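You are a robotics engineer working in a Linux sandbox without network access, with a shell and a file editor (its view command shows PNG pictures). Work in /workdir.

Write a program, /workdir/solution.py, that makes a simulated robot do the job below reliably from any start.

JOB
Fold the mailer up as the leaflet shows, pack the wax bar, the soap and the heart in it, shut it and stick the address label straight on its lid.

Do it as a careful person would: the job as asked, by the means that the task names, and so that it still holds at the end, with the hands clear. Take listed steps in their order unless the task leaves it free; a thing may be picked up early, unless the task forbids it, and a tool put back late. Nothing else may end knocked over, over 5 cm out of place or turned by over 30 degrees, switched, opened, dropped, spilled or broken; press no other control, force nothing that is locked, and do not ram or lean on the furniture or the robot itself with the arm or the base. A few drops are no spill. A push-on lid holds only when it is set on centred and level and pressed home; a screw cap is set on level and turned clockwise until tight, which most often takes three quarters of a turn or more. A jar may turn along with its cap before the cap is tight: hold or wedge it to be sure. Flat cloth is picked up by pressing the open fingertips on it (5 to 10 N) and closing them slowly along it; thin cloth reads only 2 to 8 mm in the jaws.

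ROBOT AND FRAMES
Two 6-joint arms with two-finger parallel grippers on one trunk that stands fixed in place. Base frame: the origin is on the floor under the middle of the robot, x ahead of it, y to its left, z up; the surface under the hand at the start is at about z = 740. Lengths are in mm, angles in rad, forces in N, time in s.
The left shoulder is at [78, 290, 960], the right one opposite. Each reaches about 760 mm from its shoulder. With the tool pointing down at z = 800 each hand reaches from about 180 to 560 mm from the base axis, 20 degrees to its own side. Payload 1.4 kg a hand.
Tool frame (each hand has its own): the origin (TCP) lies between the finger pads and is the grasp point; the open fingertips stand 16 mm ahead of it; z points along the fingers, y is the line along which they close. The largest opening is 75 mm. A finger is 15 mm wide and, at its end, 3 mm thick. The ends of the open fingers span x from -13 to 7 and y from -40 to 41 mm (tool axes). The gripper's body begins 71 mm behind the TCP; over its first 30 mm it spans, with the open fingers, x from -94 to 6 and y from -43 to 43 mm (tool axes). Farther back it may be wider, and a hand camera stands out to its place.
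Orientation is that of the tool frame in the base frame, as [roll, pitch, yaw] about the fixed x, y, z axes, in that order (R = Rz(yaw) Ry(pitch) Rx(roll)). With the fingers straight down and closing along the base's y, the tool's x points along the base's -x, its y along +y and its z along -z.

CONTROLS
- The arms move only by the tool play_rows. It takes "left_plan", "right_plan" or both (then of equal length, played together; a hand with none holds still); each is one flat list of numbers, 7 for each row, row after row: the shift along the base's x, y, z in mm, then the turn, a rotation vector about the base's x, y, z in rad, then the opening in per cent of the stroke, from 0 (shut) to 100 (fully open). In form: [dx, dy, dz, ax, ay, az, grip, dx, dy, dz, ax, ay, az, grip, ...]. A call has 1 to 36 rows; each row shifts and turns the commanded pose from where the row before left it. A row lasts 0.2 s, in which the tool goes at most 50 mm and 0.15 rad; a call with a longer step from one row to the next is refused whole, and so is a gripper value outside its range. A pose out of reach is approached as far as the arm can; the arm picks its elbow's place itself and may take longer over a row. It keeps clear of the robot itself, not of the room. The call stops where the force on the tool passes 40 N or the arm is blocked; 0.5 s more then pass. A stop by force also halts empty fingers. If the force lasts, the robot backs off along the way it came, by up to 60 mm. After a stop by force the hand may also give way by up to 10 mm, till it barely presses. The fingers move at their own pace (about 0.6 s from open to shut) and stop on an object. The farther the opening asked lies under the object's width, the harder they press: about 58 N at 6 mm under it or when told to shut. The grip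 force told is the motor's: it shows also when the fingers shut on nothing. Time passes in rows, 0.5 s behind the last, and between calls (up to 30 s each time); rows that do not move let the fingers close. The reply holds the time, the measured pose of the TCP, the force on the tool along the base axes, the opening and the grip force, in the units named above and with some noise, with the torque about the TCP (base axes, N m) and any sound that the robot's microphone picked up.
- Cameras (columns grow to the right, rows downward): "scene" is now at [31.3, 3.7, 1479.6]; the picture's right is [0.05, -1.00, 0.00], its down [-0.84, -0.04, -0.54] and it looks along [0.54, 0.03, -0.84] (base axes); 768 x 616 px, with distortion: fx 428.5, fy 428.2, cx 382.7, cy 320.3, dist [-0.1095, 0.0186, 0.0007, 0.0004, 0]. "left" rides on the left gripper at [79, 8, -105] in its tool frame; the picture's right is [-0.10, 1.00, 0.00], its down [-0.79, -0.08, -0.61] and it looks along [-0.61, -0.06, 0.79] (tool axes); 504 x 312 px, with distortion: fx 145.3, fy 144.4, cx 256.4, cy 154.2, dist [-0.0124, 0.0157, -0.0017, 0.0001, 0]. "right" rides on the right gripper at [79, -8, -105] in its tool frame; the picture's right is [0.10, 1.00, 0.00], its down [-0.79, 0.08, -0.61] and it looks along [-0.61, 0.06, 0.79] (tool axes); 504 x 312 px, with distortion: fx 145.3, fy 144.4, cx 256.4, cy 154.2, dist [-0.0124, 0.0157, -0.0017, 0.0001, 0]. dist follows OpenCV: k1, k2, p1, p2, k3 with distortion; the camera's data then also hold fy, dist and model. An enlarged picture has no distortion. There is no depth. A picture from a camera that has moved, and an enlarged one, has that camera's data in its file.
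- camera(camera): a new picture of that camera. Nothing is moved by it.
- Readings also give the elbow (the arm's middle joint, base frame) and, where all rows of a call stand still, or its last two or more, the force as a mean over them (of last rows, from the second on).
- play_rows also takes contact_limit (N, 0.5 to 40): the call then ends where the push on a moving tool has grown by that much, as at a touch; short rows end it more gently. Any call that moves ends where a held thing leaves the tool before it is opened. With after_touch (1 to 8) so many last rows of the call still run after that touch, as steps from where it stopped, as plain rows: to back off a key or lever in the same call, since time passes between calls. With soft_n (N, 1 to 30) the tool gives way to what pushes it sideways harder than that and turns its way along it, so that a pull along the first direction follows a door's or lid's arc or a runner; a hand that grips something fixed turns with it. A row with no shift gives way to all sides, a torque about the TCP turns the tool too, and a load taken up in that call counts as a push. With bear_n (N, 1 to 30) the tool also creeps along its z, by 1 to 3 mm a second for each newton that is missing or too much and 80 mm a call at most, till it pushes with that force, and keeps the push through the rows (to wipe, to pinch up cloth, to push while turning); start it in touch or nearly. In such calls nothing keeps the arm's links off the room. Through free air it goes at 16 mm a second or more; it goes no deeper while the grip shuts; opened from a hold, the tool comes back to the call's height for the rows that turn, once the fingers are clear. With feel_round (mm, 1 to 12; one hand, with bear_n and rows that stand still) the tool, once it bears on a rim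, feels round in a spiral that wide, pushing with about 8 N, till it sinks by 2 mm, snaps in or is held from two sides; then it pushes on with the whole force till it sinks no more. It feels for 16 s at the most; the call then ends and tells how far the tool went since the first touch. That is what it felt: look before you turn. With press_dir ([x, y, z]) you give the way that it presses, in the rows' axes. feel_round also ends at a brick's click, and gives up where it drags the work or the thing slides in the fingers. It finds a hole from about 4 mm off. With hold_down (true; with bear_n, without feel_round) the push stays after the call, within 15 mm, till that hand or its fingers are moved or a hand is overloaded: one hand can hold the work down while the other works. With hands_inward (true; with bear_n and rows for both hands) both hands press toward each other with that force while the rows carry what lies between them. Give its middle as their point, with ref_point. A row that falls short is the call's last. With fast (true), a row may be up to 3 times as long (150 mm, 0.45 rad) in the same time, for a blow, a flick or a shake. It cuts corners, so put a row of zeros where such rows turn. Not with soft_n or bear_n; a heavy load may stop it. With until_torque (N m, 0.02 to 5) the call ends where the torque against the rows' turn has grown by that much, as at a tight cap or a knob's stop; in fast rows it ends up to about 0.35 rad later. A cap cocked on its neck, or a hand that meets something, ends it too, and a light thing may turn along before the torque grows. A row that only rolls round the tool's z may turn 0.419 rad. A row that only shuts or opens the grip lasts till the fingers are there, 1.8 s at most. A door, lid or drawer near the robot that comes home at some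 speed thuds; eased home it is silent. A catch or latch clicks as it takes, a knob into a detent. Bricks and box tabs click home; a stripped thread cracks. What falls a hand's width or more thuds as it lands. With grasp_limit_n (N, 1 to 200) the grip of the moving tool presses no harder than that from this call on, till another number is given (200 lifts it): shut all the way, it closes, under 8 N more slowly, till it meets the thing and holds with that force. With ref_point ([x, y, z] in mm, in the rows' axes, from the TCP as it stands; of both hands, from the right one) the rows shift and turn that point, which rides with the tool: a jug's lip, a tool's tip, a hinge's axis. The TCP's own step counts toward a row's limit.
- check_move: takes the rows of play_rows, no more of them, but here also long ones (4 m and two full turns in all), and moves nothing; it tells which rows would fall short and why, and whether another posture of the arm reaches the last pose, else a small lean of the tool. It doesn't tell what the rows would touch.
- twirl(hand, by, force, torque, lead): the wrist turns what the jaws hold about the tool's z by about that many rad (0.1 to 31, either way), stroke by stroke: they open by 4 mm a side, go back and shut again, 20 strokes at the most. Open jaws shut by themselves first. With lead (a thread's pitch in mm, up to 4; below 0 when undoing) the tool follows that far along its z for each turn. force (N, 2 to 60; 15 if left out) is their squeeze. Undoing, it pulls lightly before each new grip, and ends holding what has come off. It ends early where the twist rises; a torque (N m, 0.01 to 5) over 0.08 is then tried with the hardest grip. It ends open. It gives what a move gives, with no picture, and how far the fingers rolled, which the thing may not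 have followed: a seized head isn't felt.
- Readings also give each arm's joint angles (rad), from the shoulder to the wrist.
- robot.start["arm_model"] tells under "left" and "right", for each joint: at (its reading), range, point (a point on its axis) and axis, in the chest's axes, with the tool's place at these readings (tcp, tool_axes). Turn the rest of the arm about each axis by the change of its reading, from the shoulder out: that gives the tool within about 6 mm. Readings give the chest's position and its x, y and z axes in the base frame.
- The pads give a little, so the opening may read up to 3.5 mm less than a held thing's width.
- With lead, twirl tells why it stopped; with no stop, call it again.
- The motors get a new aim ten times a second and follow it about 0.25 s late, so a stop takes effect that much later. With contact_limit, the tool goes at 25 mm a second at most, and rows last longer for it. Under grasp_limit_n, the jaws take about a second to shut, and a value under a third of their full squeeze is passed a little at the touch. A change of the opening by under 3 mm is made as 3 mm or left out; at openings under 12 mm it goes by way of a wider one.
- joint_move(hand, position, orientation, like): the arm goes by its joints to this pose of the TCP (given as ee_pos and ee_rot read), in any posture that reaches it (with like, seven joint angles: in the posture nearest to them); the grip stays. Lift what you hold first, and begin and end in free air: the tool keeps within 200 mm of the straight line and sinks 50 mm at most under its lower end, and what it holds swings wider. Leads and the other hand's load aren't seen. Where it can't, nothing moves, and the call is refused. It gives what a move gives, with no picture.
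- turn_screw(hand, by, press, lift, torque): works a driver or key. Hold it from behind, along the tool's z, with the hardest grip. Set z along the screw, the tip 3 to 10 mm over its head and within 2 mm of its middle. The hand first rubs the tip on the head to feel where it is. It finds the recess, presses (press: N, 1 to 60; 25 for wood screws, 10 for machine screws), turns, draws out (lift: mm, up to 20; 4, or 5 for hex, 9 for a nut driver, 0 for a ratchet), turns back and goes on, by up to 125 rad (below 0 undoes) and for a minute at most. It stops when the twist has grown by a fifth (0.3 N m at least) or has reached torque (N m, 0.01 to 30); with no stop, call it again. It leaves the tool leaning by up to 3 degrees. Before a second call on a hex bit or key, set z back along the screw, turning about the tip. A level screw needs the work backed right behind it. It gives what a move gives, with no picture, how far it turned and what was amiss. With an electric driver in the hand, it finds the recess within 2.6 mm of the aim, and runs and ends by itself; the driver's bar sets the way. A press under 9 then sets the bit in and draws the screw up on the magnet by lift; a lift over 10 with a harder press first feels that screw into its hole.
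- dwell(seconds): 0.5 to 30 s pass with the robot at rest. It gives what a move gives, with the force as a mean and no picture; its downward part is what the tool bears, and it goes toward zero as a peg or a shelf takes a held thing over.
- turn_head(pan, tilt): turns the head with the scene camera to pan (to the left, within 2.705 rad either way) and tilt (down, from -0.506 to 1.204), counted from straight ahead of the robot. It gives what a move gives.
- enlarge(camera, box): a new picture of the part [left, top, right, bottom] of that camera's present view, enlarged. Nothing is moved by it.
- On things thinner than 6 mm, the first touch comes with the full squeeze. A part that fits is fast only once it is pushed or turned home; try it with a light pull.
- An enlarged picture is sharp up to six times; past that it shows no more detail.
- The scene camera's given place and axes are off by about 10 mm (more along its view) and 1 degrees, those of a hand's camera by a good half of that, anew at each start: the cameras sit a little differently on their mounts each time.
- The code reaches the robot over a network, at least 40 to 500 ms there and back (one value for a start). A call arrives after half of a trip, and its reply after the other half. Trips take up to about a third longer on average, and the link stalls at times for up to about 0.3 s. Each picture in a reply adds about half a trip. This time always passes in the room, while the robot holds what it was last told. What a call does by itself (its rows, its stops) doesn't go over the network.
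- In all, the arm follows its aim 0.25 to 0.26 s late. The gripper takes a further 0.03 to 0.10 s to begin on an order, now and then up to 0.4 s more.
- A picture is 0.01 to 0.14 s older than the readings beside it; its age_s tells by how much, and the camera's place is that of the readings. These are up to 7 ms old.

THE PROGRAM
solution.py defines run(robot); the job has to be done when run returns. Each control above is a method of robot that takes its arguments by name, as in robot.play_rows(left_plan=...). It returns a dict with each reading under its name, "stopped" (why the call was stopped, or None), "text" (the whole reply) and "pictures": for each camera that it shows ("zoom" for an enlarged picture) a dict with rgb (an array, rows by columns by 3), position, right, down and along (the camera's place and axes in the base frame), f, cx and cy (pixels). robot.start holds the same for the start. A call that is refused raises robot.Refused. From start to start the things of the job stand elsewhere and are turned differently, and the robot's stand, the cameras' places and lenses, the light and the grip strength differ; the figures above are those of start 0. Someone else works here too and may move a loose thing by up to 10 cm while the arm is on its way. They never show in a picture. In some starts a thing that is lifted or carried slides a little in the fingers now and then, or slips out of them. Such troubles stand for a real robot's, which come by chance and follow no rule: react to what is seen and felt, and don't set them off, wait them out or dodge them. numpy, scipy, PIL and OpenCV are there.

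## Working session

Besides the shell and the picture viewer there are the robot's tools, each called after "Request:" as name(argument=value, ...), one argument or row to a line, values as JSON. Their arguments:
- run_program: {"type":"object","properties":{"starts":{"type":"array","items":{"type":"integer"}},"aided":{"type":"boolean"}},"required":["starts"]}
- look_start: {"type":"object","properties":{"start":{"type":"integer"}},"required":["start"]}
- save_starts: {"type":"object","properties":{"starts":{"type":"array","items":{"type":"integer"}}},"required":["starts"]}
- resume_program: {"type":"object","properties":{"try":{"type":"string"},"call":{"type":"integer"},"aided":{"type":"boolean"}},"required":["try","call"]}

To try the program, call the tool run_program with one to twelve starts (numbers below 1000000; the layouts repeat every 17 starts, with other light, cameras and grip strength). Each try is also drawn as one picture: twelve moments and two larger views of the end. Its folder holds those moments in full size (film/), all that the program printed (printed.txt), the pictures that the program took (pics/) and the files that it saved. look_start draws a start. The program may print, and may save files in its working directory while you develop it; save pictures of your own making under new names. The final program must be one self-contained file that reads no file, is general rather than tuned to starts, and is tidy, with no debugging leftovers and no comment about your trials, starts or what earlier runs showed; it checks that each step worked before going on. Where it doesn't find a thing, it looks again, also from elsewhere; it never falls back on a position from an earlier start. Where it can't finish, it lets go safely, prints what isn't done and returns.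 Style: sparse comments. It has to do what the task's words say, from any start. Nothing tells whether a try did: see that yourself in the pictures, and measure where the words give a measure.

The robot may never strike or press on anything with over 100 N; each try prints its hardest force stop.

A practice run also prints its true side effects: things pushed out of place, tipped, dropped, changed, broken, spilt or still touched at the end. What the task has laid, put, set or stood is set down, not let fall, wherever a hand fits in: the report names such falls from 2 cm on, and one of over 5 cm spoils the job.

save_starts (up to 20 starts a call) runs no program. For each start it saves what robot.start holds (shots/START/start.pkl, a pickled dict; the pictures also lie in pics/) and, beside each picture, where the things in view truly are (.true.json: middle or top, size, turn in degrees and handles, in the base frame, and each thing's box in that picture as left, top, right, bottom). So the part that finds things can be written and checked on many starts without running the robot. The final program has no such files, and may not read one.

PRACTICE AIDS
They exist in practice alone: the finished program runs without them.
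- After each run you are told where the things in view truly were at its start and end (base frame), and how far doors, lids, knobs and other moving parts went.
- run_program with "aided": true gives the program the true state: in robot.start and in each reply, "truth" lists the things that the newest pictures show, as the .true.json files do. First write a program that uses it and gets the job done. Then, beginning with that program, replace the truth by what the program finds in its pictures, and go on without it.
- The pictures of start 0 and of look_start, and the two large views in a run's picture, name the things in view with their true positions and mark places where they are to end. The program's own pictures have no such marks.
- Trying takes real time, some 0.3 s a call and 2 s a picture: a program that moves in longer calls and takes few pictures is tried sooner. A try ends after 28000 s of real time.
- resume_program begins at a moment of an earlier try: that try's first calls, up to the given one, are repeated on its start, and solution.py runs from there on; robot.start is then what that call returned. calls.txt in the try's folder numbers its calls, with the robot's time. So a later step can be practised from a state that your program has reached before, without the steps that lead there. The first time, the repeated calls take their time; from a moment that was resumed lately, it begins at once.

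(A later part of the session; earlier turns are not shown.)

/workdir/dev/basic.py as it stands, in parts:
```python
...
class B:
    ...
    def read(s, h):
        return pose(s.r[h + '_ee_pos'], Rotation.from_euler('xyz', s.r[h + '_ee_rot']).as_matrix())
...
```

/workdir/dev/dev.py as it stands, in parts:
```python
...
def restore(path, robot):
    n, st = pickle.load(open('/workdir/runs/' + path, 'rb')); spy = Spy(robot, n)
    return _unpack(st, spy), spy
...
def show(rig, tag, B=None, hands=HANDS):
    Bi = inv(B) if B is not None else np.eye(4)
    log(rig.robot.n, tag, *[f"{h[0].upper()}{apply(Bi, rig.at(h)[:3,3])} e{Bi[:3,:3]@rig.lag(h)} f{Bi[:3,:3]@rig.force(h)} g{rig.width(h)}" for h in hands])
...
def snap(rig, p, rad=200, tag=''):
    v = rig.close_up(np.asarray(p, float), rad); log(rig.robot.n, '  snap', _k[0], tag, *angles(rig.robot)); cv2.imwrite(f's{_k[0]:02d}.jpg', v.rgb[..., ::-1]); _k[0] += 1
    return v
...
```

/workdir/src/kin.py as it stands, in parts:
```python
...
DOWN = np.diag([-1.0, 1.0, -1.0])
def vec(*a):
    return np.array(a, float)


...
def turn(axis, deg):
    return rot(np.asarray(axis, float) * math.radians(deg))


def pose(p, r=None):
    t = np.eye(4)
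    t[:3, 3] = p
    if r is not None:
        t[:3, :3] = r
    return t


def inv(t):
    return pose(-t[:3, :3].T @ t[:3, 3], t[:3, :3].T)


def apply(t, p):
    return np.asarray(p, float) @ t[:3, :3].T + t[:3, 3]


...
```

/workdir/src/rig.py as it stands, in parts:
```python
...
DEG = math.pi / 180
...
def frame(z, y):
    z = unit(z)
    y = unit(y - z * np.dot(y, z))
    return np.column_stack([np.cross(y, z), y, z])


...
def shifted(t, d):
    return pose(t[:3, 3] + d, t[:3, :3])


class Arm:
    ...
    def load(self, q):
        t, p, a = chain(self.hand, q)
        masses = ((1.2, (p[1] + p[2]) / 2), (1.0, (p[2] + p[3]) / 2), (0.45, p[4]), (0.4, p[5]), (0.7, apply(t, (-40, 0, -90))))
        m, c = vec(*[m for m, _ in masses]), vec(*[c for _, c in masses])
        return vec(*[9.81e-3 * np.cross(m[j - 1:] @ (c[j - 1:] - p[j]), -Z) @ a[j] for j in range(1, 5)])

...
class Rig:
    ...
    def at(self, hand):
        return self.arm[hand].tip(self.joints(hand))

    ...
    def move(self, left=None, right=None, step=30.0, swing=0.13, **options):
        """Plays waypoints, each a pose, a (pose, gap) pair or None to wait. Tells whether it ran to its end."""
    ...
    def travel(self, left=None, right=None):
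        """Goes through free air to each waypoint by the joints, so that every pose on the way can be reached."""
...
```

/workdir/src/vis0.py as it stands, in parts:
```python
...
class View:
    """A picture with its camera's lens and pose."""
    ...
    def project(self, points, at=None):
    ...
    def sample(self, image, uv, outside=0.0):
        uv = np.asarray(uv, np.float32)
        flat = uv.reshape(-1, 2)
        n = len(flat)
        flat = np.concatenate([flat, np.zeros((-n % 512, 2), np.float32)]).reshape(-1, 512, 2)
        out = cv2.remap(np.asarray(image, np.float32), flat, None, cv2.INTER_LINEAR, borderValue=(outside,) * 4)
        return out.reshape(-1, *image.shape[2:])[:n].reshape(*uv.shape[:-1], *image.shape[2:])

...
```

```bash
cd /workdir && cat src/vis0.py src/blank.py src/calib.py
```

```text
TABLE = 740.0
CARD = 2.7


class View:
    """A picture with its camera's lens and pose."""

    def __init__(self, pic):
        self.rgb = np.ascontiguousarray(pic["rgb"])
        self.h, self.w = self.rgb.shape[:2]
        self.f = vec(pic["f"], pic.get("fy", pic["f"]))
        self.c = vec(pic["cx"], pic["cy"])
        self.dist = np.asarray(pic.get("dist", np.zeros(5)), float)
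        axes = np.array([pic["right"], pic["down"], pic["along"]], float).T
        self.given = pose(pic["position"], Rotation.from_matrix(axes).as_matrix())
        self.pose = self.given
        r, g, b = np.moveaxis(self.rgb.astype(np.float32), -1, 0)
        self.tint = (g + b) / 2 - r
        self.teal = (self.tint > 0.17 * (g + r) + 4) & (g > 0.8 * b)
        self.wood = (r - b > 0.17 * (r + b) + 6) & (g > 0.6 * r) & (r > 45)

    def project(self, points, at=None):
        v = apply(inv(self.pose if at is None else at), points)
        n = v[..., :2] / np.maximum(v[..., 2:], 1.0)
        x, y = n[..., 0], n[..., 1]
        k1, k2, p1, p2, _ = self.dist
        r2 = np.minimum(x * x + y * y, 6.0)
        k = 1 + k1 * r2 + k2 * r2 * r2
        bent = np.stack([x * k + 2 * p1 * x * y + p2 * (r2 + 2 * x * x), y * k + p1 * (r2 + 2 * y * y) + 2 * p2 * x * y], -1)
        return np.where(v[..., 2:] > 5, bent * self.f + self.c, -1e4)

    def rays(self, uv):
        k = vec((self.f[0], 0, self.c[0]), (0, self.f[1], self.c[1]), (0, 0, 1))
        n = cv2.undistortPoints(np.asarray(uv, float).reshape(-1, 1, 2), k, self.dist)[:, 0]
        return np.column_stack([n, np.ones(len(n))]) @ self.pose[:3, :3].T

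    def on_level(self, uv, z):
        d = self.rays(uv)
        return self.pose[:3, 3] + d * ((z - self.pose[2, 3]) / d[:, 2:])

    def sample(self, image, uv, outside=0.0):
        uv = np.asarray(uv, np.float32)
        flat = uv.reshape(-1, 2)
        n = len(flat)
        flat = np.concatenate([flat, np.zeros((-n % 512, 2), np.float32)]).reshape(-1, 512, 2)
        out = cv2.remap(np.asarray(image, np.float32), flat, None, cv2.INTER_LINEAR, borderValue=(outside,) * 4)
        return out.reshape(-1, *image.shape[2:])[:n].reshape(*uv.shape[:-1], *image.shape[2:])

    def inside(self, uv, margin=2):
        return ((uv >= margin) & (uv <= vec(self.w, self.h) - 1 - margin)).all(-1)


def level(x, y, yaw, z=TABLE):
    return pose((x, y, z), turn(Z, yaw))


def yaw_of(t):
    return math.degrees(math.atan2(t[1, 0], t[0, 0]))


def along_polygon(poly, spacing, margin=2.0, closed=True):
    """Points along a polygon's sides with each side's direction."""
    points, tangents = [], []
    for a, b in zip(poly, np.roll(poly, -1, 0) if closed else poly[1:]):
        length = np.linalg.norm(b - a)
        if length > 2 * margin + 1:
            n = max(1, int((length - 2 * margin) / spacing))
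            for s in margin + (np.arange(n) + 0.5) * (length - 2 * margin) / n:
                points.append(a + (b - a) * s / length)
                tangents.append((b - a) / length)
    return np.array(points), np.array(tangents)


def flat_outline(half):
    return np.concatenate([half, half[::-1] * (-1, 1)])


def find_flat_blank(views, outline):
    """Coarse pose of the flat blank from its colour, with the share of it that fits."""
    cell = 4.0
    xs, ys = np.meshgrid(np.arange(-120, 1100, cell), np.arange(-800, 800, cell), indexing="ij")
    grid = np.stack([xs, ys, 0 * xs + TABLE + CARD], -1)
    vote = np.zeros(xs.shape, np.float32)
    for v in views:
        vote += v.sample(v.teal.astype(np.float32) - v.wood, v.project(grid))
    vote = np.clip(vote, -1, 1)
    best, k = (-1e9,), 80
    for yaw in range(0, 360, 3):
        shape = np.zeros((2 * k + 1, 2 * k + 1), np.uint8)
        p = outline @ turn(Z, yaw)[:2, :2].T / cell + k
        cv2.fillPoly(shape, [np.int32(p[:, ::-1] * 16)], 1, shift=4)
        score = cv2.matchTemplate(vote, shape.astype(np.float32), cv2.TM_CCORR) / shape.sum()
        i, j = np.unravel_index(score.argmax(), score.shape)
        best = max(best, (score[i, j], xs[i + k, 0], ys[0, j + k], yaw))
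    return level(*best[1:]), best[0]


def find_edges(view, points, outward, reach):
    """Where the card's colour ends near each point, looking outward: pixels, normals and which were found."""
    uv = view.project(points)
    side = view.project(points + np.cross(Z, outward)) - uv
    normal = side[:, ::-1] * (1, -1) / (np.linalg.norm(side, axis=1, keepdims=True) + 1e-9)
    normal *= np.sign(((view.project(points + outward) - uv) * normal).sum(1, keepdims=True))
    s = np.arange(-reach - 3, reach + 3.01, 0.5)
    line = uv[:, None] + s[None, :, None] * normal[:, None]
    tint = ndimage.gaussian_filter1d(view.sample(view.tint, line), 1.2, axis=1)
    teal, wood = view.sample(view.teal, line), view.sample(view.wood, line)
    drop = tint[:, :-2] - tint[:, 2:]
    k = 6 + (drop[:, 5:-5] * (1 - 0.3 * np.abs(s[6:-6]) / reach)).argmax(1)
    i = np.arange(len(k))
    a, b, c = drop[i, k - 2], drop[i, k - 1], drop[i, k]
    offset = s[k] + 0.5 * np.clip(0.5 * (a - c) / np.minimum(a - 2 * b + c, -1e-6), -1, 1)
    beyond = np.minimum(k[:, None] + np.arange(3, 12), len(s) - 1)
    ok = (teal[i, k - 5] > 0.5) & (wood[i[:, None], beyond].max(1) > 0.5) & (b > 4)
    ok &= view.inside(line[i, k - 6]) & view.inside(line[i, k + 6])
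    return uv + offset[:, None] * normal, normal, ok


def outline_points(outline, spacing=5.0):
    p, t = along_polygon(outline, spacing)
    return np.column_stack([p, np.full(len(p), CARD)]), np.column_stack([t[:, 1], -t[:, 0], np.zeros(len(p))])


def locate_camera(view, blank, outline, reaches=(25, 18, 12, 8, 5, 3, 2)):
    """Moves the view's pose until the flat blank's outline fits; gives the edges that were used."""
    points, outward = outline_points(outline)
    points, outward = apply(blank, points), outward @ blank[:3, :3].T
    start, x = view.pose, np.zeros(6)
    scale = vec(1, 1, 1, 0.01, 0.01, 0.01)
    for reach in reaches:
        uv, normal, ok = find_edges(view, points, outward, reach)
        if ok.sum() < 20:
            view.pose = start
            return None

        def error(x):
            e = ((view.project(points[ok], start @ nudge(x * scale)) - uv[ok]) * normal[ok]).sum(1)
            return np.concatenate([e, x * reach * 0.01])

        fit = optimize.least_squares(error, x, loss="cauchy", f_scale=reach / 5, max_nfev=15)
        x = fit.x
        view.pose = start @ nudge(x * scale)
    good = np.flatnonzero(ok)[np.abs(fit.fun[:-6]) < 1.0]
    return good, uv[good], normal[good], float(np.median(np.abs(fit.fun[:-6])))


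def locate_flat(view, blank, outline, reaches=(20, 12, 6, 3, 3)):
    points, outward = outline_points(outline)
    for reach in reaches:
        uv, normal, ok = find_edges(view, apply(blank, points), outward @ blank[:3, :3].T, reach)
        if ok.sum() < 20:
            return None

        def error(x):
            return ((view.project(apply(blank @ level(*x, 0), points[ok])) - uv[ok]) * normal[ok]).sum(1)

        blank = blank @ level(*optimize.least_squares(error, np.zeros(3), loss="cauchy", f_scale=reach / 5, max_nfev=15).x, 0)
    return blank


# Half of the flat mailer in its own frame: x to its right, y toward the lid, origin in the middle of the floor.
HALF = vec((10, -121.3), (95, -121.3), (95, -119.5), (124, -117.5), (149.5, -104), (149.5, -66), (146.5, -63),
           (96, -63), (96, -59), (105, -60.1), (161.3, -60.1), (161.3, -56), (229, -53), (229, 53), (161.3, 56),
           (161.3, 60.1), (105, 60.1), (96, 59), (96, 63), (146.5, 63), (149.5, 66), (149.5, 104), (124, 117.5),
           (95, 119.5), (95, 122), (88, 124), (97, 126.6), (106.5, 131), (115, 138), (123, 146), (132.2, 158.6),
           (141, 173.8), (141, 211), (87.5, 230), (87.5, 237), (82.5, 237), (82.2, 272), (80.2, 281), (75, 288),
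           (68, 292), (59, 293.5))
OUTLINE = flat_outline(HALF)


def fingertip_ray(view):
    """Direction to the end of the shut fingers in an enlarged picture of their own camera."""
    grey = view.rgb.astype(np.float32)
    dark = (np.abs(view.tint) < 0.12 * grey.mean(2) + 5) & (grey.max(2) < 110) & ~view.wood
    labels, _ = ndimage.label(ndimage.binary_opening(dark, np.ones((7, 7))))
    rows = np.bincount(labels[-3][labels[-3] > 0], minlength=2)
    ys, xs = np.nonzero(labels == rows.argmax())
    if not rows.any() or ys.min() < 5:
        return None
    top = ys < ys.min() + 25
    if not 15 < np.ptp(xs[top]) < 60:
        return None
    return (vec(xs[top].mean(), ys.min()) - view.c) / view.f


def survey_poses(hand, middle):
    s, out = SIDE[hand], []
    for dx, dy, z, lean_x, lean_y, spin in ((-20, 40, 190, 0, 25, 0), (-90, 110, 130, 40, 0, 30), (-110, 40, 120, 10, 10, -70),
                                            (40, 110, 120, 30, 15, -110), (90, 0, 120, -20, 35, -40), (-20, -90, 120, 15, 20, 10),
                                            (-100, -30, 110, 0, 0, 50), (0, 90, 110, 25, 30, 60), (10, 20, 100, 0, 25, -10)):
        r = turn(X, -lean_x * s) @ turn(Y, -lean_y) @ turn(Z, spin * s) @ DOWN
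        out.append(pose(middle + vec(dx, dy * s, z), r))
    return out


def calibrate_arm(rig, hand, blank):
    arm = rig.arm[hand]
    middle = apply(blank, (0, 50, 0))
    middle[:2] = np.clip(middle[:2], (390, -60), (470, 60))
    for t in survey_poses(hand, middle):
        if arm.joints(t)[1] < 0.03:
            continue
        rig.move(**{hand: (t, 0)}, step=45)
        view, q = rig.hand_view(hand), rig.joints(hand)
        if not arm.shots:
            view.pose = blank @ inv(find_flat_blank([view], OUTLINE)[0]) @ view.pose
        found = locate_camera(view, blank, OUTLINE, (25, 18, 12, 8, 5, 3, 2)[2 * (len(arm.shots) > 2):])
        if found is None or len(found[0]) < 70 or found[3] > 0.22:
            continue
        arm.shots.append((q, arm.load(q), view.pose, len(found[0])))
        if arm.tip_ray is None:
            arm.tip_ray = fingertip_ray(rig.hand_view(hand, [216, 120, 300, 172]))
        errors = arm.fit()
        rig.goal[hand] = arm.tip(solve_arm(hand, rig.sent[hand])[0])
    rig.move(**{hand: [shifted(rig.goal[hand], (0, 0, 80)), PARK[hand]]}, step=45)
    return errors
```

```bash
cd /workdir && cat dev/dev.py dev/e3.py dev/e4.py dev/b.sh dev/l.sh dev/mont.py
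```

```text
import os, sys, pickle, traceback
np.set_printoptions(precision=1, suppress=True, linewidth=200)
LOG = open('log.txt', 'w')
def log(*a):
    print(*[round(float(v), 2) if isinstance(v, (float, np.floating)) else v for v in a], file=LOG, flush=True)

class Spy:
    def __init__(s, robot, n=0):
        s._r = robot; s.n = n; s.truth = robot.start.get('truth'); s.start = robot.start; s.Refused = robot.Refused; s.t = 0
    def __getattr__(s, k):
        f = getattr(s._r, k)
        def g(**kw):
            s.n += 1
            r = f(**kw)
            if r.get('truth'): s.truth = r['truth']
            s.t = r.get('time_s', s.t)
            if r.get('stopped'): log('   STOP', s.n, r['stopped'][:150])
            if k == 'play_rows':
                for l in r['text'].split('\n'):
                    if not l.startswith(('time_s', 'left_', 'right_', 'chest', 'head pan', 'left joints', 'right joints', 'stopped', 'stops so far')): log('   TEXT', s.n, l[:170])
            return r
        return g

def _pack(o):
    if isinstance(o, Spy): return ('@robot',)
    if type(o) is globals().get(type(o).__name__) and type(o).__module__ == __name__ and hasattr(o, '__dict__'):
        return ('@obj', type(o).__name__, {k: _pack(v) for k, v in o.__dict__.items()})
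    if isinstance(o, dict): return {k: _pack(v) for k, v in o.items() if k not in ('pictures',)}
    if isinstance(o, list): return [_pack(v) for v in o]
    return o
def _unpack(o, robot):
    if isinstance(o, tuple) and len(o) and isinstance(o[0], str) and o[0] == '@robot': return robot
    if isinstance(o, tuple) and len(o) and isinstance(o[0], str) and o[0] == '@obj':
        x = object.__new__(globals()[o[1]]); x.__dict__.update({k: _unpack(v, robot) for k, v in o[2].items()}); return x
    if isinstance(o, dict): return {k: _unpack(v, robot) for k, v in o.items()}
    if isinstance(o, list): return [_unpack(v, robot) for v in o]
    return o
def checkpoint(name, state, spy):
    log('CHECKPOINT', name, 'call', spy.n, 't', spy.t)
    pickle.dump((spy.n, _pack(state)), open(f'cp_{name}.pkl', 'wb'))
def restore(path, robot):
    n, st = pickle.load(open('/workdir/runs/' + path, 'rb')); spy = Spy(robot, n)
    return _unpack(st, spy), spy
def angles(spy):
    return {t['name'].replace('mailer ', '').replace('left', 'L').replace('right', 'R').replace(' wall', ''): round(t['now']) for t in spy.truth or [] if 'now' in t and abs(t['now']) > .6}, [(t['centre'], t['yaw'], t['tilt']) for t in spy.truth or [] if t['name'] == 'mailer']
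def show(rig, tag, B=None, hands=HANDS):
    Bi = inv(B) if B is not None else np.eye(4)
    log(rig.robot.n, tag, *[f"{h[0].upper()}{apply(Bi, rig.at(h)[:3,3])} e{Bi[:3,:3]@rig.lag(h)} f{Bi[:3,:3]@rig.force(h)} g{rig.width(h)}" for h in hands])
_k = [0]
def snap(rig, p, rad=200, tag=''):
    v = rig.close_up(np.asarray(p, float), rad); log(rig.robot.n, '  snap', _k[0], tag, *angles(rig.robot)); cv2.imwrite(f's{_k[0]:02d}.jpg', v.rgb[..., ::-1]); _k[0] += 1
    return v
def hsnap(rig, h, box=None):
    v = rig.hand_view(h, box); log(rig.robot.n, '  hsnap', _k[0], *angles(rig.robot)); cv2.imwrite(f's{_k[0]:02d}.jpg', v.rgb[..., ::-1]); _k[0] += 1
    return v
def run(robot):
    robot=Spy(robot); rig=Rig(robot)
    rig.move((PARK[L],0),(PARK[R],0),step=45)
    v=rig.look_at(vec(450,0,740))
    blank,sc=find_flat_blank([v],OUTLINE)
    v=rig.close_up(apply(blank,(0,60,0)),340); r=locate_camera(v,blank,OUTLINE,(30,20,12,8,5,3,3))
    d=v.given[:3,3]-v.pose[:3,3]; 
    rig.scene_fix=inv(v.given)@v.pose; rig.scene.pose=v.pose; log(sc,len(r[0]),r[3],d,blank[:3,3],yaw_of(blank))
    for h in HANDS:
        t=time.process_time(); e=calibrate_arm(rig,h,blank); log(h,e,[s[3] for s in rig.arm[h].shots],rig.arm[h].x,rig.arm[h].tip_ray,time.process_time()-t)
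    checkpoint('cal',[rig,blank],robot)
    B=blank
    for h in HANDS:
      for p in [(0,0),(-100*SIDE[h],-150 if 0 else 0),(-260*SIDE[h],0)]:
        t=pose(apply(B,(*p,0)),turn(Z,-40*SIDE[h])@DOWN)
        rig.move(**{h:[shifted(t,(0,0,60)),shifted(t,(0,0,15))]}); show(rig,'above',B,[h])
        for z in (5,0,-5,-10,-15):
            rig.move(**{h:shifted(t,(0,0,z))}); show(rig,z,B,[h])
        rig.move(**{h:shifted(t,(0,0,60))})
      rig.move(**{h:PARK[h]})
def run(robot):
    (rig,B),robot=restore('006_start9/cp_cal.pkl',robot)
    hold=pose(apply(B,(70,0,0)),turn(Z,40)@turn(X,30)@DOWN)
    rig.travel(right=shifted(hold,(0,0,60))); rig.move(right=shifted(hold,(0,0,-50)))
    def P(x,z,el=87,y=0):
        r=frame(vec(math.cos(el*DEG),0,-math.sin(el*DEG)),X)
        r=max((r,r@turn(Z,180)),key=lambda r:-(B[:3,:3]@r)[0,0])
        return (B@pose(vec(x,y,z),r),0)
    def S(): return apply(inv(B),rig.at(L)[:3,3])[[0,2]]
    rig.travel(left=P(-238,40)); rig.move(left=[P(-236,8),P(-235,-4)],step=10)
    rig.move(left=[P(-214,0),P(-212,12),P(-210,24)],step=4)
    for k in range(9):
        p=S(); u=unit(p-(-98,0)); t=vec(u[1],-u[0]); c=p+t*16-u*10
        show(rig,k,B,[L]); snap(rig,apply(B,(-130,0,40)),140)
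        rig.move(left=P(*c),step=5)
        if p[0]>-150: break
    p=S()
    for x,z in ((-120,p[1]-25),(-90,p[1]-25),(-60,p[1]-30),(-30,p[1]-30)):
        rig.move(left=P(x,z),step=6); show(rig,(x,z),B,[L]); snap(rig,apply(B,(-100,0,40)),140)
    rig.move(left=[P(-200,60),P(-240,60),P(-240,160)],step=15); snap(rig,apply(B,(-130,0,40)),140)
    robot.dwell(seconds=30); snap(rig,apply(B,(-130,0,40)),140)
#!/bin/bash
cd /workdir; cat src/kin.py src/vis0.py src/blank.py src/rig.py src/calib.py dev/dev.py "$@" > solution.py; python3 -m py_compile solution.py
#!/bin/bash
# last run: log + montage of snaps.  l.sh cols width [glob]
cd /workdir; d=$(ls -d runs/* | tail -1); echo $d; cut -c1-230 $d/log.txt; python3 dev/mont.py a ${1:-4} ${2:-400} $d/${3:-s*}.jpg
import sys
from PIL import Image
# usage: mont.py out cols width files...
out,cols,w=sys.argv[1],int(sys.argv[2]),int(sys.argv[3]); fs=sys.argv[4:]
from PIL import ImageDraw
ims=[]
for f in fs:
    im=Image.open(f).convert('RGB'); im=im.resize((w,int(im.height*w/im.width)),Image.LANCZOS)
    ImageDraw.Draw(im).text((3,3),f.split('/')[-1],fill=(255,255,0)); ims.append(im)
h=max(i.height for i in ims); rows=-(-len(ims)//cols)
W=Image.new('RGB',(w*cols,h*rows))
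for j,im in enumerate(ims): W.paste(im,(w*(j%cols),h*(j//cols)))
W.save('/workdir/pics/'+out+'.png')
```

View /workdir/start0/pics/000_scene.png

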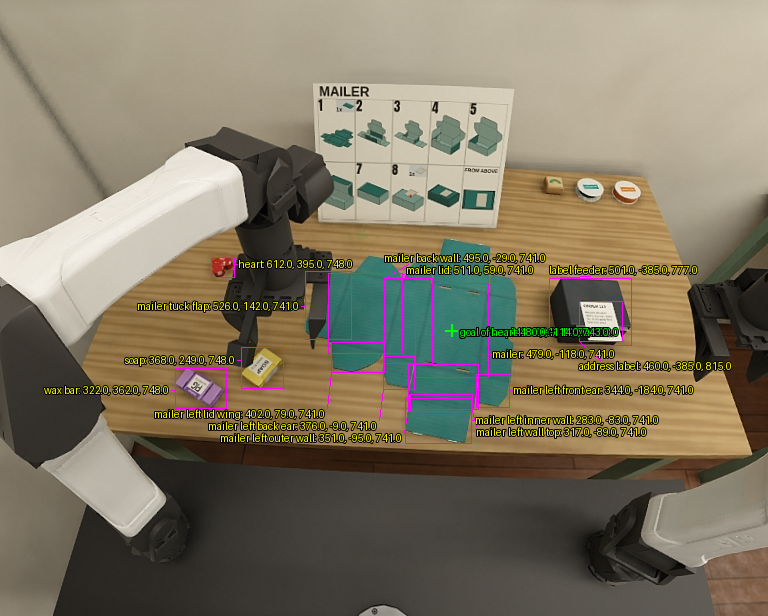

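```bash
cd /workdir && ls pics runs/014_start9 runs/014_start9/pics | head -80; python3 - <<'E'
import json
d=json.load(open('dev/true_poses.json'))
print(d)
E
cat shots/9/pics/*scene*.true.json | head -c 6000
```

```text
pics:
a.png
m0.png
m12.png
m6.png

runs/014_start9:
calls.txt
film
film.png
log.txt
pics
printed.txt
s00.jpg
s01.jpg
s02.jpg
s03.jpg
s04.jpg
s05.jpg
s06.jpg
s07.jpg
s08.jpg
s09.jpg
s10.jpg
s11.jpg
s12.jpg
s13.jpg
solution.py

runs/014_start9/pics:
061_zoom.json
061_zoom.png
064_zoom.json
064_zoom.png
066_zoom.json
066_zoom.png
068_zoom.json
068_zoom.png
070_zoom.json
070_zoom.png
073_zoom.json
073_zoom.png
075_zoom.json
075_zoom.png
077_zoom.json
077_zoom.png
081_zoom.json
081_zoom.png
083_zoom.json
083_zoom.png
086_zoom.json
086_zoom.png
088_zoom.json
088_zoom.png
091_zoom.json
091_zoom.png
094_zoom.json
094_zoom.png
[[478.93057603282836, -118.10148002099488, -10.212783688396238], [442.1915728510627, -37.26522911640314, 146.7198975477637], [340.55950391418486, -151.30786937851468, -111.05632851782435], [431.1715269113135, -84.85495886698196, -134.49954105711942], [386.4426020436225, -65.14198509741436, -14.514586730149365], [487.98245880848884, -162.85675920759257, -130.94695975719483], [510.5606200731839, -164.7558413320802, -27.78009132170342], [342.31197530324704, -127.56709897039899, -85.49878081408943], [425.2061655133718, 111.83896547288623, 169.02173339524236], [395.6824835275936, -48.50597556796085, -77.88361827843818], [455.6236697129448, -145.85459848929338, 41.828114326458014], [441.9638598844988, -164.32355431093052, -46.307407732629], [422.83592697521283, 71.36204851080849, -115.62274377251359], [370.3073053750133, -95.90640536784298, -71.24048259958309], [510.09090679275596, -172.04450036779315, 26.141106320550147], [478.2700518210113, -88.90952506611774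, -35.321308331516896], [440.22214381136007, -239.75686045753835, 31.617175060391755]]
{"time_s": 0.0, "things": [{"name": "mailer", "centre": [396.0, -48.0, 741.0], "size": [196.0, 118.0, 3.0], "yaw": -78.0, "tilt": 0, "foot_top_z": [740.0, 743.0], "box": [373, 318, 491, 388]}, {"name": "wax bar", "centre": [411.0, 388.0, 748.0], "size": [90.0, 41.0, 16.0], "yaw": -70.0, "tilt": 0, "foot_top_z": [740.0, 756.0], "box": [175, 305, 224, 336]}, {"name": "mailer inside", "top": [400.0, -48.0, 743.0], "size": [152.0, 91.0], "yaw": -78.0}, {"name": "soap", "centre": [561.0, 380.0, 748.0], "size": [68.0, 47.0, 16.0], "yaw": -51.0, "tilt": 0, "foot_top_z": [740.0, 756.0], "box": [214, 252, 244, 274]}, {"name": "heart", "centre": [442.0, 232.0, 748.0], "size": [51.0, 46.0, 16.0], "yaw": -10.0, "tilt": 0, "foot_top_z": [740.0, 756.0], "box": [267, 298, 295, 325]}, {"name": "address label", "centre": [577.0, -362.0, 815.0], "size": [64.0, 84.0, 0.0], "yaw": -81.0, "tilt": 0, "foot_top_z": [814.0, 816.0], "box": [582, 245, 627, 283]}, {"name": "mailer left inner wall", "centre": [354.0, 146.0, 741.0], "handles": [[349.0, 169.0, 741.0]], "moves": "turns", "axis": [0.98, 0.21, 0.0], "pivot": [360.0, 116.0, 741.0], "now": 0.0, "shut_open": [90.0, 0.0], "box": [301, 333, 339, 392]}, {"name": "mailer left wall top", "centre": [361.0, 113.0, 741.0], "moves": "turns", "axis": [0.98, 0.21, 0.0], "pivot": [362.0, 109.0, 741.0], "now": 0.0, "shut_open": [90.0, 0.0], "box": [336, 332, 343, 390]}, {"name": "mailer left outer wall", "centre": [368.0, 79.0, 741.0], "moves": "turns", "axis": [0.98, 0.21, 0.0], "pivot": [375.0, 48.0, 741.0], "now": -0.0, "shut_open": [90.0, 0.0], "box": [338, 327, 380, 392]}, {"name": "mailer left front ear", "centre": [283.0, 51.0, 741.0], "handles": [[283.0, 72.0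, 741.0]], "moves": "turns", "axis": [0.98, 0.21, 0.0], "pivot": [287.0, 25.0, 741.0], "now": -0.0, "shut_open": [90.0, 0.0], "box": [351, 389, 386, 422]}, {"name": "mailer left back ear", "centre": [457.0, 89.0, 741.0], "handles": [[449.0, 108.0, 741.0]], "moves": "turns", "axis": [0.98, 0.21, 0.0], "pivot": [465.0, 63.0, 741.0], "now": 0.0, "shut_open": [90.0, 0.0], "box": [344, 300, 375, 329]}, {"name": "mailer right inner wall", "centre": [438.0, -243.0, 741.0], "handles": [[442.0, -266.0, 741.0]], "moves": "turns", "axis": [-0.98, -0.21, 0.0], "pivot": [431.0, -213.0, 741.0], "now": 0.0, "shut_open": [90.0, 0.0], "box": [513, 315, 560, 371]}, {"name": "mailer right front ear", "centre": [334.0, -186.0, 741.0], "handles": [[342.0, -205.0, 741.0]], "moves": "turns", "axis": [-0.98, -0.21, 0.0], "pivot": [326.0, -160.0, 741.0], "now": -0.0, "shut_open": [90.0, 0.0], "box": [489, 375, 525, 409]}, {"name": "mailer left lid wing", "centre": [549.0, 97.0, 741.0], "handles": [[556.0, 122.0, 741.0]], "moves": "turns", "axis": [0.98, 0.21, 0.0], "pivot": [551.0, 74.0, 741.0], "now": 0.0, "shut_open": [90.0, 0.0], "box": [345, 255, 376, 298]}, {"name": "mailer right wall top", "centre": [430.0, -210.0, 741.0], "moves": "turns", "axis": [-0.98, -0.21, 0.0], "pivot": [430.0, -206.0, 741.0], "now": 0.0, "shut_open": [90.0, 0.0], "box": [510, 316, 528, 371]}, {"name": "mailer right outer wall", "centre": [423.0, -176.0, 741.0], "moves": "turns", "axis": [-0.98, -0.21, 0.0], "pivot": [416.0, -145.0, 741.0], "now": -0.0, "shut_open": [90.0, 0.0], "box": [477, 315, 526, 377]}]}
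```

```bash
cd /workdir && ls runs/002_start9 runs/002_start9/pics runs/003_start9/pics runs/004_start14/pics | head -100; cat runs/002_start9/solution.py | head -50
```

```text
runs/002_start9:
calls.txt
film
film.png
pics
printed.txt
solution.py

runs/002_start9/pics:
000_left.json
000_left.png
000_right.json
000_right.png
000_scene.json
000_scene.png
001_zoom.json
001_zoom.png
002_zoom.json
002_zoom.png
003_zoom.json
003_zoom.png
004_zoom.json
004_zoom.png
005_zoom.json
005_zoom.png
006_zoom.json
006_zoom.png
007_zoom.json
007_zoom.png
008_zoom.json
008_zoom.png

runs/003_start9/pics:
000_left.json
000_left.png
000_right.json
000_right.png
000_scene.json
000_scene.png
031_left.json
031_left.png
032_zoom.json
032_zoom.png
033_zoom.json
033_zoom.png

runs/004_start14/pics:
000_left.json
000_left.png
000_right.json
000_right.png
000_scene.json
000_scene.png
002_zoom.json
002_zoom.png
005_zoom.json
005_zoom.png
007_zoom.json
007_zoom.png
010_zoom.json
010_zoom.png
def run(robot):
    for b in [[350,40,570,210],[350,75,460,140],[440,75,570,140],[350,130,460,200],[440,130,560,205],[290,210,570,430],[540,215,645,300],[160,280,310,350]]:
        r=robot.enlarge(camera='scene',box=b)
        print(r['text'])
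        print({k:(v if k!='rgb' else v.shape) for k,v in r['pictures']['zoom'].items()})
    print(robot.start.get('truth'))
    print(dir(robot))
```

```bash
cd /workdir && python3 dev/mont.py a 2 760 runs/002_start9/pics/00[2-5]_zoom.png
```

```text
(no output)
```

View /workdir/pics/a.png

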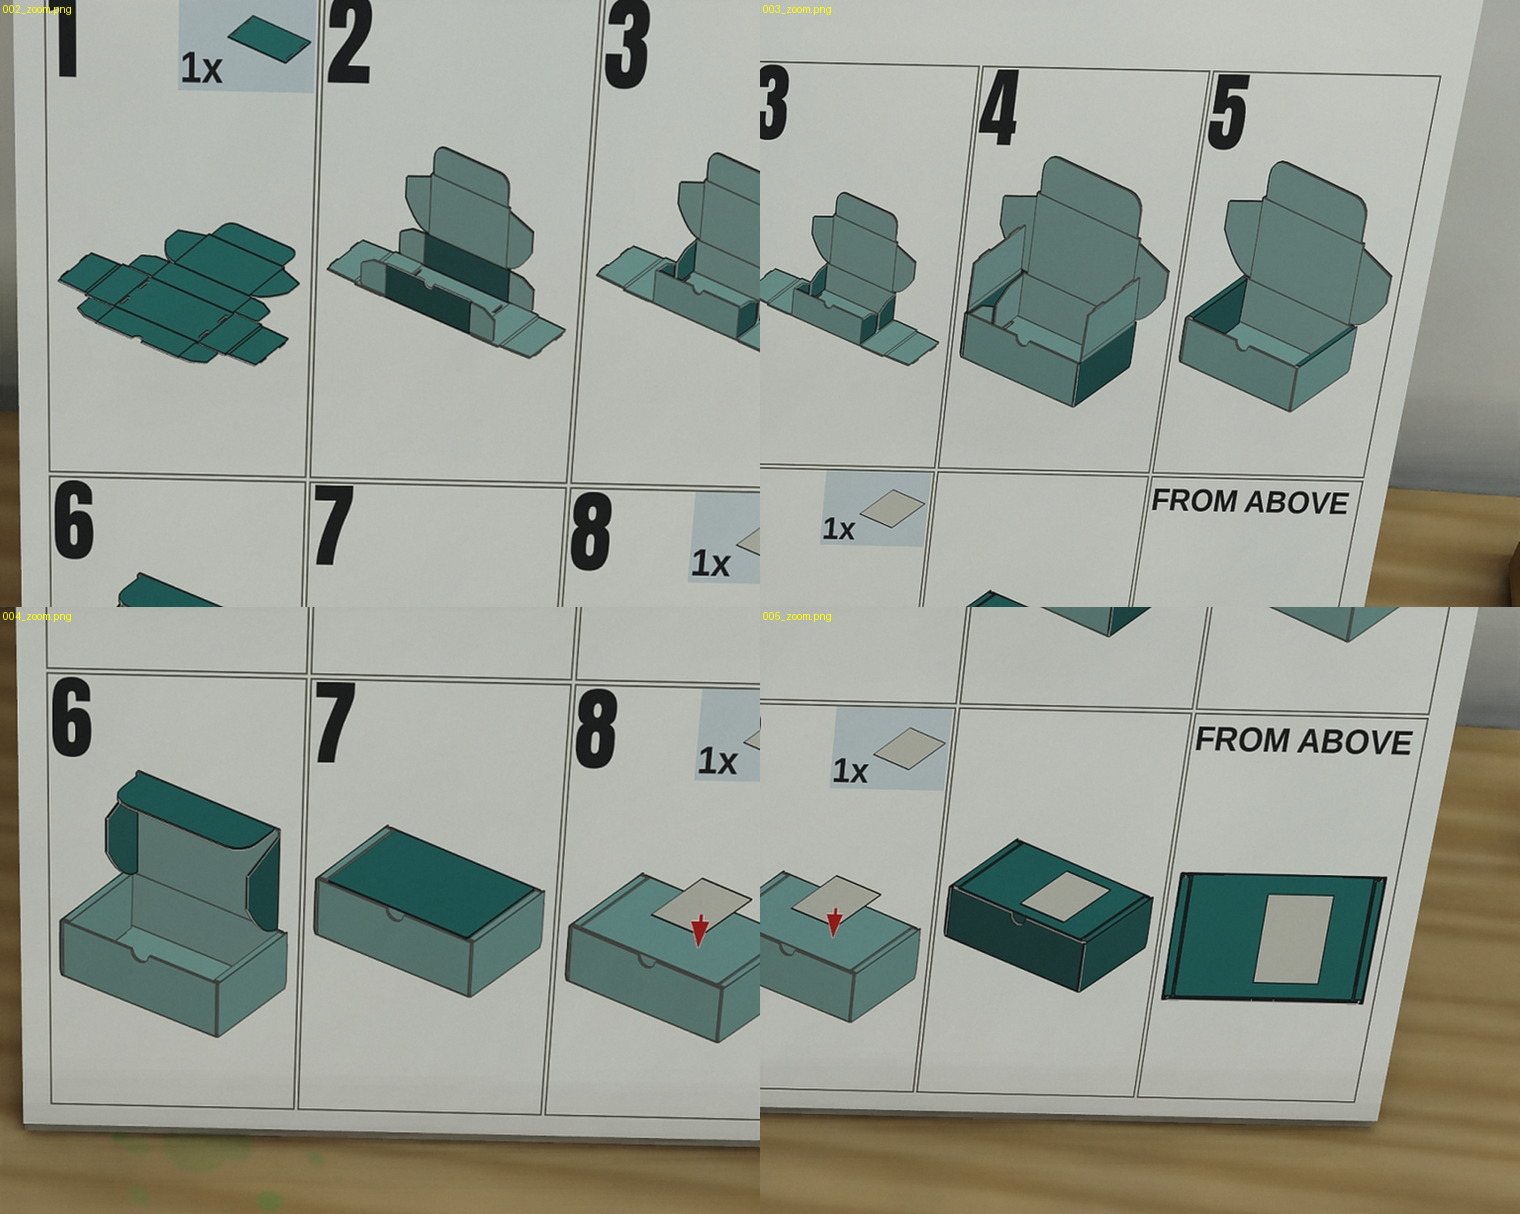

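```bash
cd /workdir && cat > dev/e5.py <<'E'
def run(robot):
    (rig,B),robot=restore('006_start9/cp_cal.pkl',robot)
    hold=pose(apply(B,(70,0,0)),turn(Z,40)@turn(X,30)@DOWN)
    rig.travel(right=shifted(hold,(0,0,60))); rig.move(right=shifted(hold,(0,0,-50)))
    def P(x,z,el=87,y=0):
        r=frame(vec(math.cos(el*DEG),0,-math.sin(el*DEG)),X)
        r=max((r,r@turn(Z,180)),key=lambda r:-(B[:3,:3]@r)[0,0])
        return (B@pose(vec(x,y,z),r),0)
    def S(): return apply(inv(B),rig.at(L)[:3,3])[[0,2]]
    def A(th,r,el=87): return P(-98-r*math.cos(th*DEG),r*math.sin(th*DEG),el)
    rig.travel(left=P(-238,40)); rig.move(left=[P(-236,8),P(-235,-4)],step=10)
    rig.move(left=[P(-212,0),A(6,112),A(12,112,80)],step=4)
    for th,r,el in ((18,112,70),(25,112,60),(35,108,55),(50,100,55),(70,80,60),(90,60,70)):
        show(rig,th,B,[L]); snap(rig,apply(B,(-130,0,40)),140)
        rig.move(left=A(th,r,el),step=5,swing=0.06)
    show(rig,th,B,[L]); snap(rig,apply(B,(-130,0,40)),140)
    rig.move(left=[P(-200,60,70),P(-250,60,70),P(-250,160,70)],step=15); snap(rig,apply(B,(-130,0,40)),140)
    robot.dwell(seconds=30); snap(rig,apply(B,(-130,0,40)),140)
E
dev/b.sh dev/e5.py
```

```text
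(no output)
```

Request:
resume_program(
  try="runs/006_start9",
  call=42,
  aided=true,
)

```text
start 9: the program ran to its end; ended at 124 s after 22 calls; force stops 0; side effects: order box is still touched; picture: runs/015_start9/film.png
truly, at the start (base frame, mm): mailer middle [396.0, -48.0, 741.0], turned -78.0 degrees; wax bar middle [411.0, 388.0, 748.0], turned -70.0 degrees; mailer inside top [400.0, -48.0, 743.0], turned -78.0 degrees; soap middle [561.0, 380.0, 748.0], turned -51.0 degrees; heart middle [442.0, 232.0, 748.0], turned -10.0 degrees; address label middle [577.0, -362.0, 815.0], turned -81.0 degrees; mailer left inner wall middle [354.0, 146.0, 741.0], turned to 0.0 degrees (shut 90.0, open 0.0); mailer left wall top middle [361.0, 113.0, 741.0], turned to 0.0 degrees (shut 90.0, open 0.0); mailer left outer wall middle [368.0, 79.0, 741.0], turned to -0.0 degrees (shut 90.0, open 0.0); mailer left front ear middle [283.0, 51.0, 741.0], turned to -0.0 degrees (shut 90.0, open 0.0); mailer left back ear middle [457.0, 89.0, 741.0], turned to 0.0 degrees (shut 90.0, open 0.0); mailer right inner wall middle [438.0, -243.0, 741.0], turned to 0.0 degrees (shut 90.0, open 0.0); mailer right front ear middle [334.0, -186.0, 741.0], turned to -0.0 degrees (shut 90.0, open 0.0); mailer left lid wing middle [549.0, 97.0, 741.0], turned to 0.0 degrees (shut 90.0, open 0.0); mailer right wall top middle [430.0, -210.0, 741.0], turned to 0.0 degrees (shut 90.0, open 0.0); mailer right outer wall middle [423.0, -176.0, 741.0], turned to -0.0 degrees (shut 90.0, open 0.0)
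truly, at the end (base frame, mm): mailer middle [395.0, -48.0, 741.0], turned -78.0 degrees; wax bar middle [411.0, 388.0, 748.0], turned -70.0 degrees; mailer inside top [399.0, -47.0, 743.0], turned -78.0 degrees; soap middle [561.0, 380.0, 748.0], turned -51.0 degrees; heart middle [442.0, 232.0, 748.0], turned -10.0 degrees; address label middle [577.0, -362.0, 815.0], turned -81.0 degrees; mailer right outer wall middle [423.0, -175.0, 742.0], turned to 0.0 degrees (shut 90.0, open 0.0); mailer right wall top middle [430.0, -209.0, 742.0], turned to -0.0 degrees (shut 90.0, open 0.0); mailer right back ear middle [508.0, -148.0, 742.0], turned to 0.0 degrees (shut 90.0, open 0.0); mailer right front ear middle [334.0, -186.0, 742.0], turned to 0.0 degrees (shut 90.0, open 0.0); mailer back wall middle [484.0, -29.0, 741.0], turned to 0.0 degrees (shut 90.0, open 0.0); mailer right inner wall middle [438.0, -243.0, 742.0], turned to -0.0 degrees (shut 90.0, open 0.0); mailer front wall middle [307.0, -68.0, 742.0], turned to 0.0 degrees (shut 90.0, open 0.0); mailer left inner wall middle [355.0, 137.0, 767.0], turned to 4.2 degrees (shut 90.0, open 0.0); mailer right lid wing middle [595.0, -117.0, 742.0], turned to 0.0 degrees (shut 90.0, open 0.0); mailer lid middle [570.0, -10.0, 741.0], turned to -0.0 degrees (shut 90.0, open 0.0)
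truly, parts that move: mailer left inner wall turns from 90 (shut) to 0 (open) degrees: 0 at the start, 0 to 17.7 on the way, 4.2 at the end; mailer left wall top turns from 90 (shut) to 0 (open) degrees: 0 at the start, 0 to 64.7 on the way, 38.4 at the end; mailer left outer wall turns from 90 (shut) to 0 (open) degrees: -0 at the start, -0 to 5.4 on the way, 0 at the end; mailer left front ear turns from 90 (shut) to 0 (open) degrees: -0 at the start, -0 to -0 on the way, 0 at the end; mailer left back ear turns from 90 (shut) to 0 (open) degrees: 0 at the start, 0 to 0 on the way, 0 at the end; mailer right inner wall turns from 90 (shut) to 0 (open) degrees: 0 at the start, 0 to 0 on the way, -0 at the end; mailer right front ear turns from 90 (shut) to 0 (open) degrees: -0 at the start, -0 to -0 on the way, 0 at the end; mailer left lid wing turns from 90 (shut) to 0 (open) degrees: 0 at the start, 0 to 0 on the way, 0 at the end
```

```bash
cd /workdir && dev/l.sh 3 400
```

```text
runs/015_start9
47 18 L[-227.9   -0.3   18.4] e[-20.3  -0.3  -4.9] f[-1.7  1.9 -1.3] g0.0
48   snap 0  {'L inner': 3, 'L top': 4, 'L outer': 4} [([395.0, -49.0, 741.0], -78.0, 0)]
49 25 L[-225.4   -0.9   27.1] e[-20.8  -0.9  -7.5] f[-3.9  2.2  0.3] g0.0
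50   snap 1  {'L inner': 7, 'L top': 7, 'L outer': 5} [([395.0, -49.0, 741.0], -78.0, 0)]
51 35 L[-220.    -1.1   38.8] e[-20.5  -1.1  -8.5] f[-4.2  0.4  2.2] g0.0
52   snap 2  {'L inner': 12, 'L top': 13, 'L outer': 5} [([395.0, -49.0, 741.0], -78.0, 0)]
53 50 L[-199.1   -0.8   57. ] e[-12.6  -0.8  -4.9] f[-2.9  1.5  1.4] g0.0
54   snap 3  {'L inner': 18, 'L top': 40} [([395.0, -49.0, 741.0], -78.0, 0)]
55 70 L[-168.1   -0.8   73. ] e[-5.8 -0.8 -3.6] f[-1.4 -1.  -0.4] g0.0
56   snap 4  {'L inner': 18, 'L top': 65, 'L outer': 5} [([395.0, -49.0, 741.0], -78.0, 0)]
57 90 L[-127.6   -0.3   76.3] e[-2.3 -0.3  1.1] f[-0.8 -0.1  0.7] g0.0
58   snap 5  {'L inner': 4, 'L top': 38} [([395.0, -49.0, 741.0], -78.0, 0)]
59 90 L[-99.8  -0.8  62. ] e[-1.8 -0.8  2. ] f[-0.6 -1.  -0.1] g0.0
60   snap 6  {'L top': 38, 'L inner': 4} [([395.0, -48.0, 741.0], -78.0, 0)]
62   snap 7  {'L inner': 4} [([395.0, -48.0, 741.0], -78.0, 0)]
64   snap 8  {'L inner': 4} [([395.0, -48.0, 741.0], -78.0, 0)]
```

View /workdir/pics/a.png

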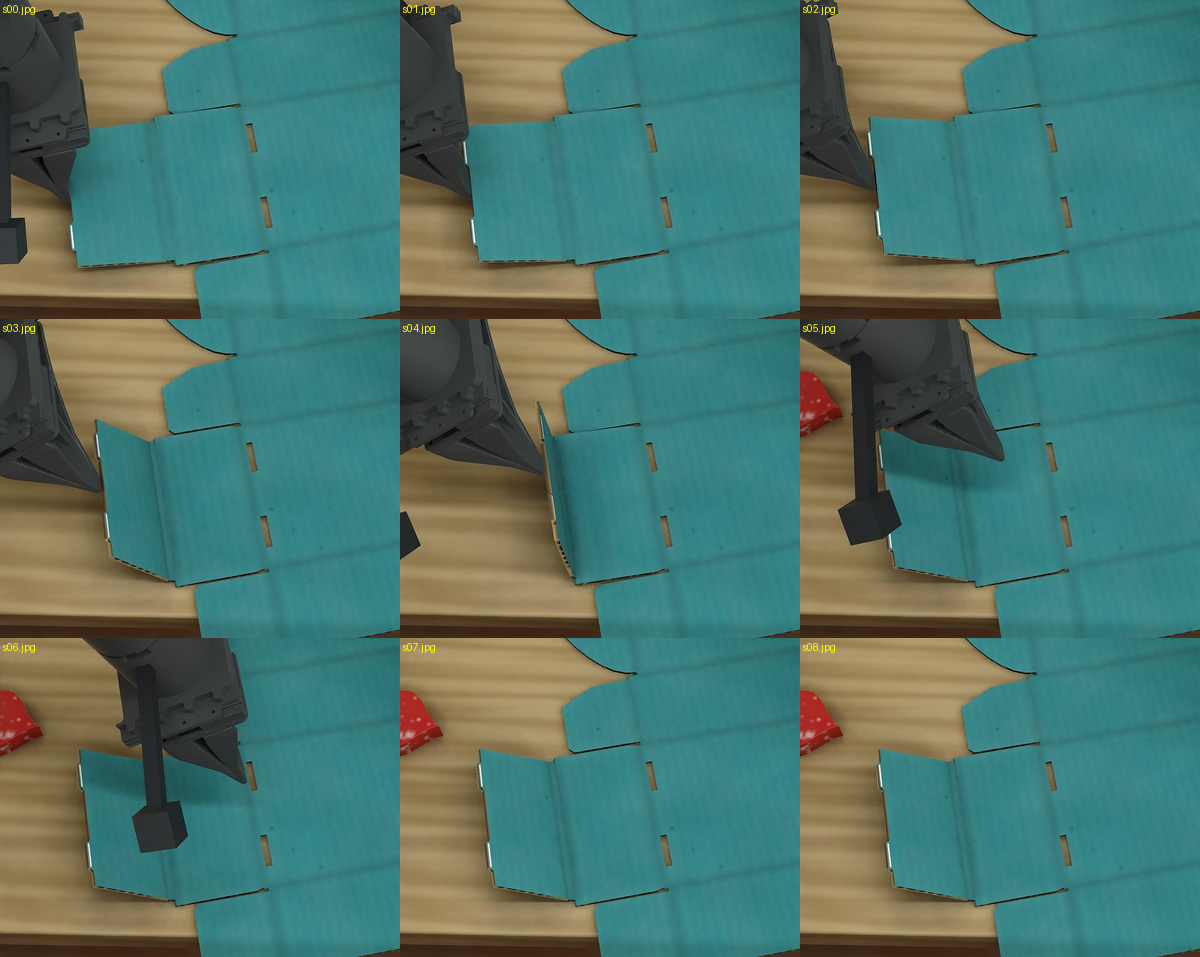

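```bash
cd /workdir
cat > dev/lib.py <<'E'
import sys,os,pickle,json,glob
os.chdir('/workdir')
_files=[l.strip() for l in open('dev/order.txt') if l.strip()]
exec(compile(''.join(open(f).read() for f in _files),'<src>','exec'),globals())
np.set_printoptions(precision=1, suppress=True, linewidth=200)
def load_pic(path):
    d=json.load(open(path.replace('.png','.json'))); d['rgb']=cv2.imread(path)[...,::-1]; return d
E
printf 'src/kin.py\nsrc/vis0.py\nsrc/blank.py\nsrc/rig.py\nsrc/calib.py\n' > dev/order.txt
cat > dev/top.py <<'E'
exec(open('/workdir/dev/lib.py').read())
ims=[]
for s in range(17):
    st=pickle.load(open(f'shots/{s}/start.pkl','rb'))
    v=View(st['pictures']['scene'])
    xs,ys=np.meshgrid(np.arange(1000,100,-3.6),np.arange(700,-700,-3.6),indexing='ij')
    g=np.stack([xs,ys,0*xs+740],-1)
    im=v.sample(v.rgb,v.project(g)).astype(np.uint8).copy()
    def px(x,y): return (int((700-y)/3.6),int((1000-x)/3.6))
    for x in (300,500,700): cv2.line(im,px(x,700),px(x,-700),(255,255,255),1)
    for y in (-300,0,300): cv2.line(im,px(100,y),px(1000,y),(255,255,255),1)
    cv2.putText(im,str(s),(5,20),0,0.7,(255,255,0),2)
    ims.append(im)
ims+= [ims[0]*0]*3
W=np.vstack([np.hstack(ims[i:i+4]) for i in range(0,20,4)])
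cv2.imwrite('pics/a.png',W[...,::-1])
E
python3 dev/top.py
```

```text
(no output)
```

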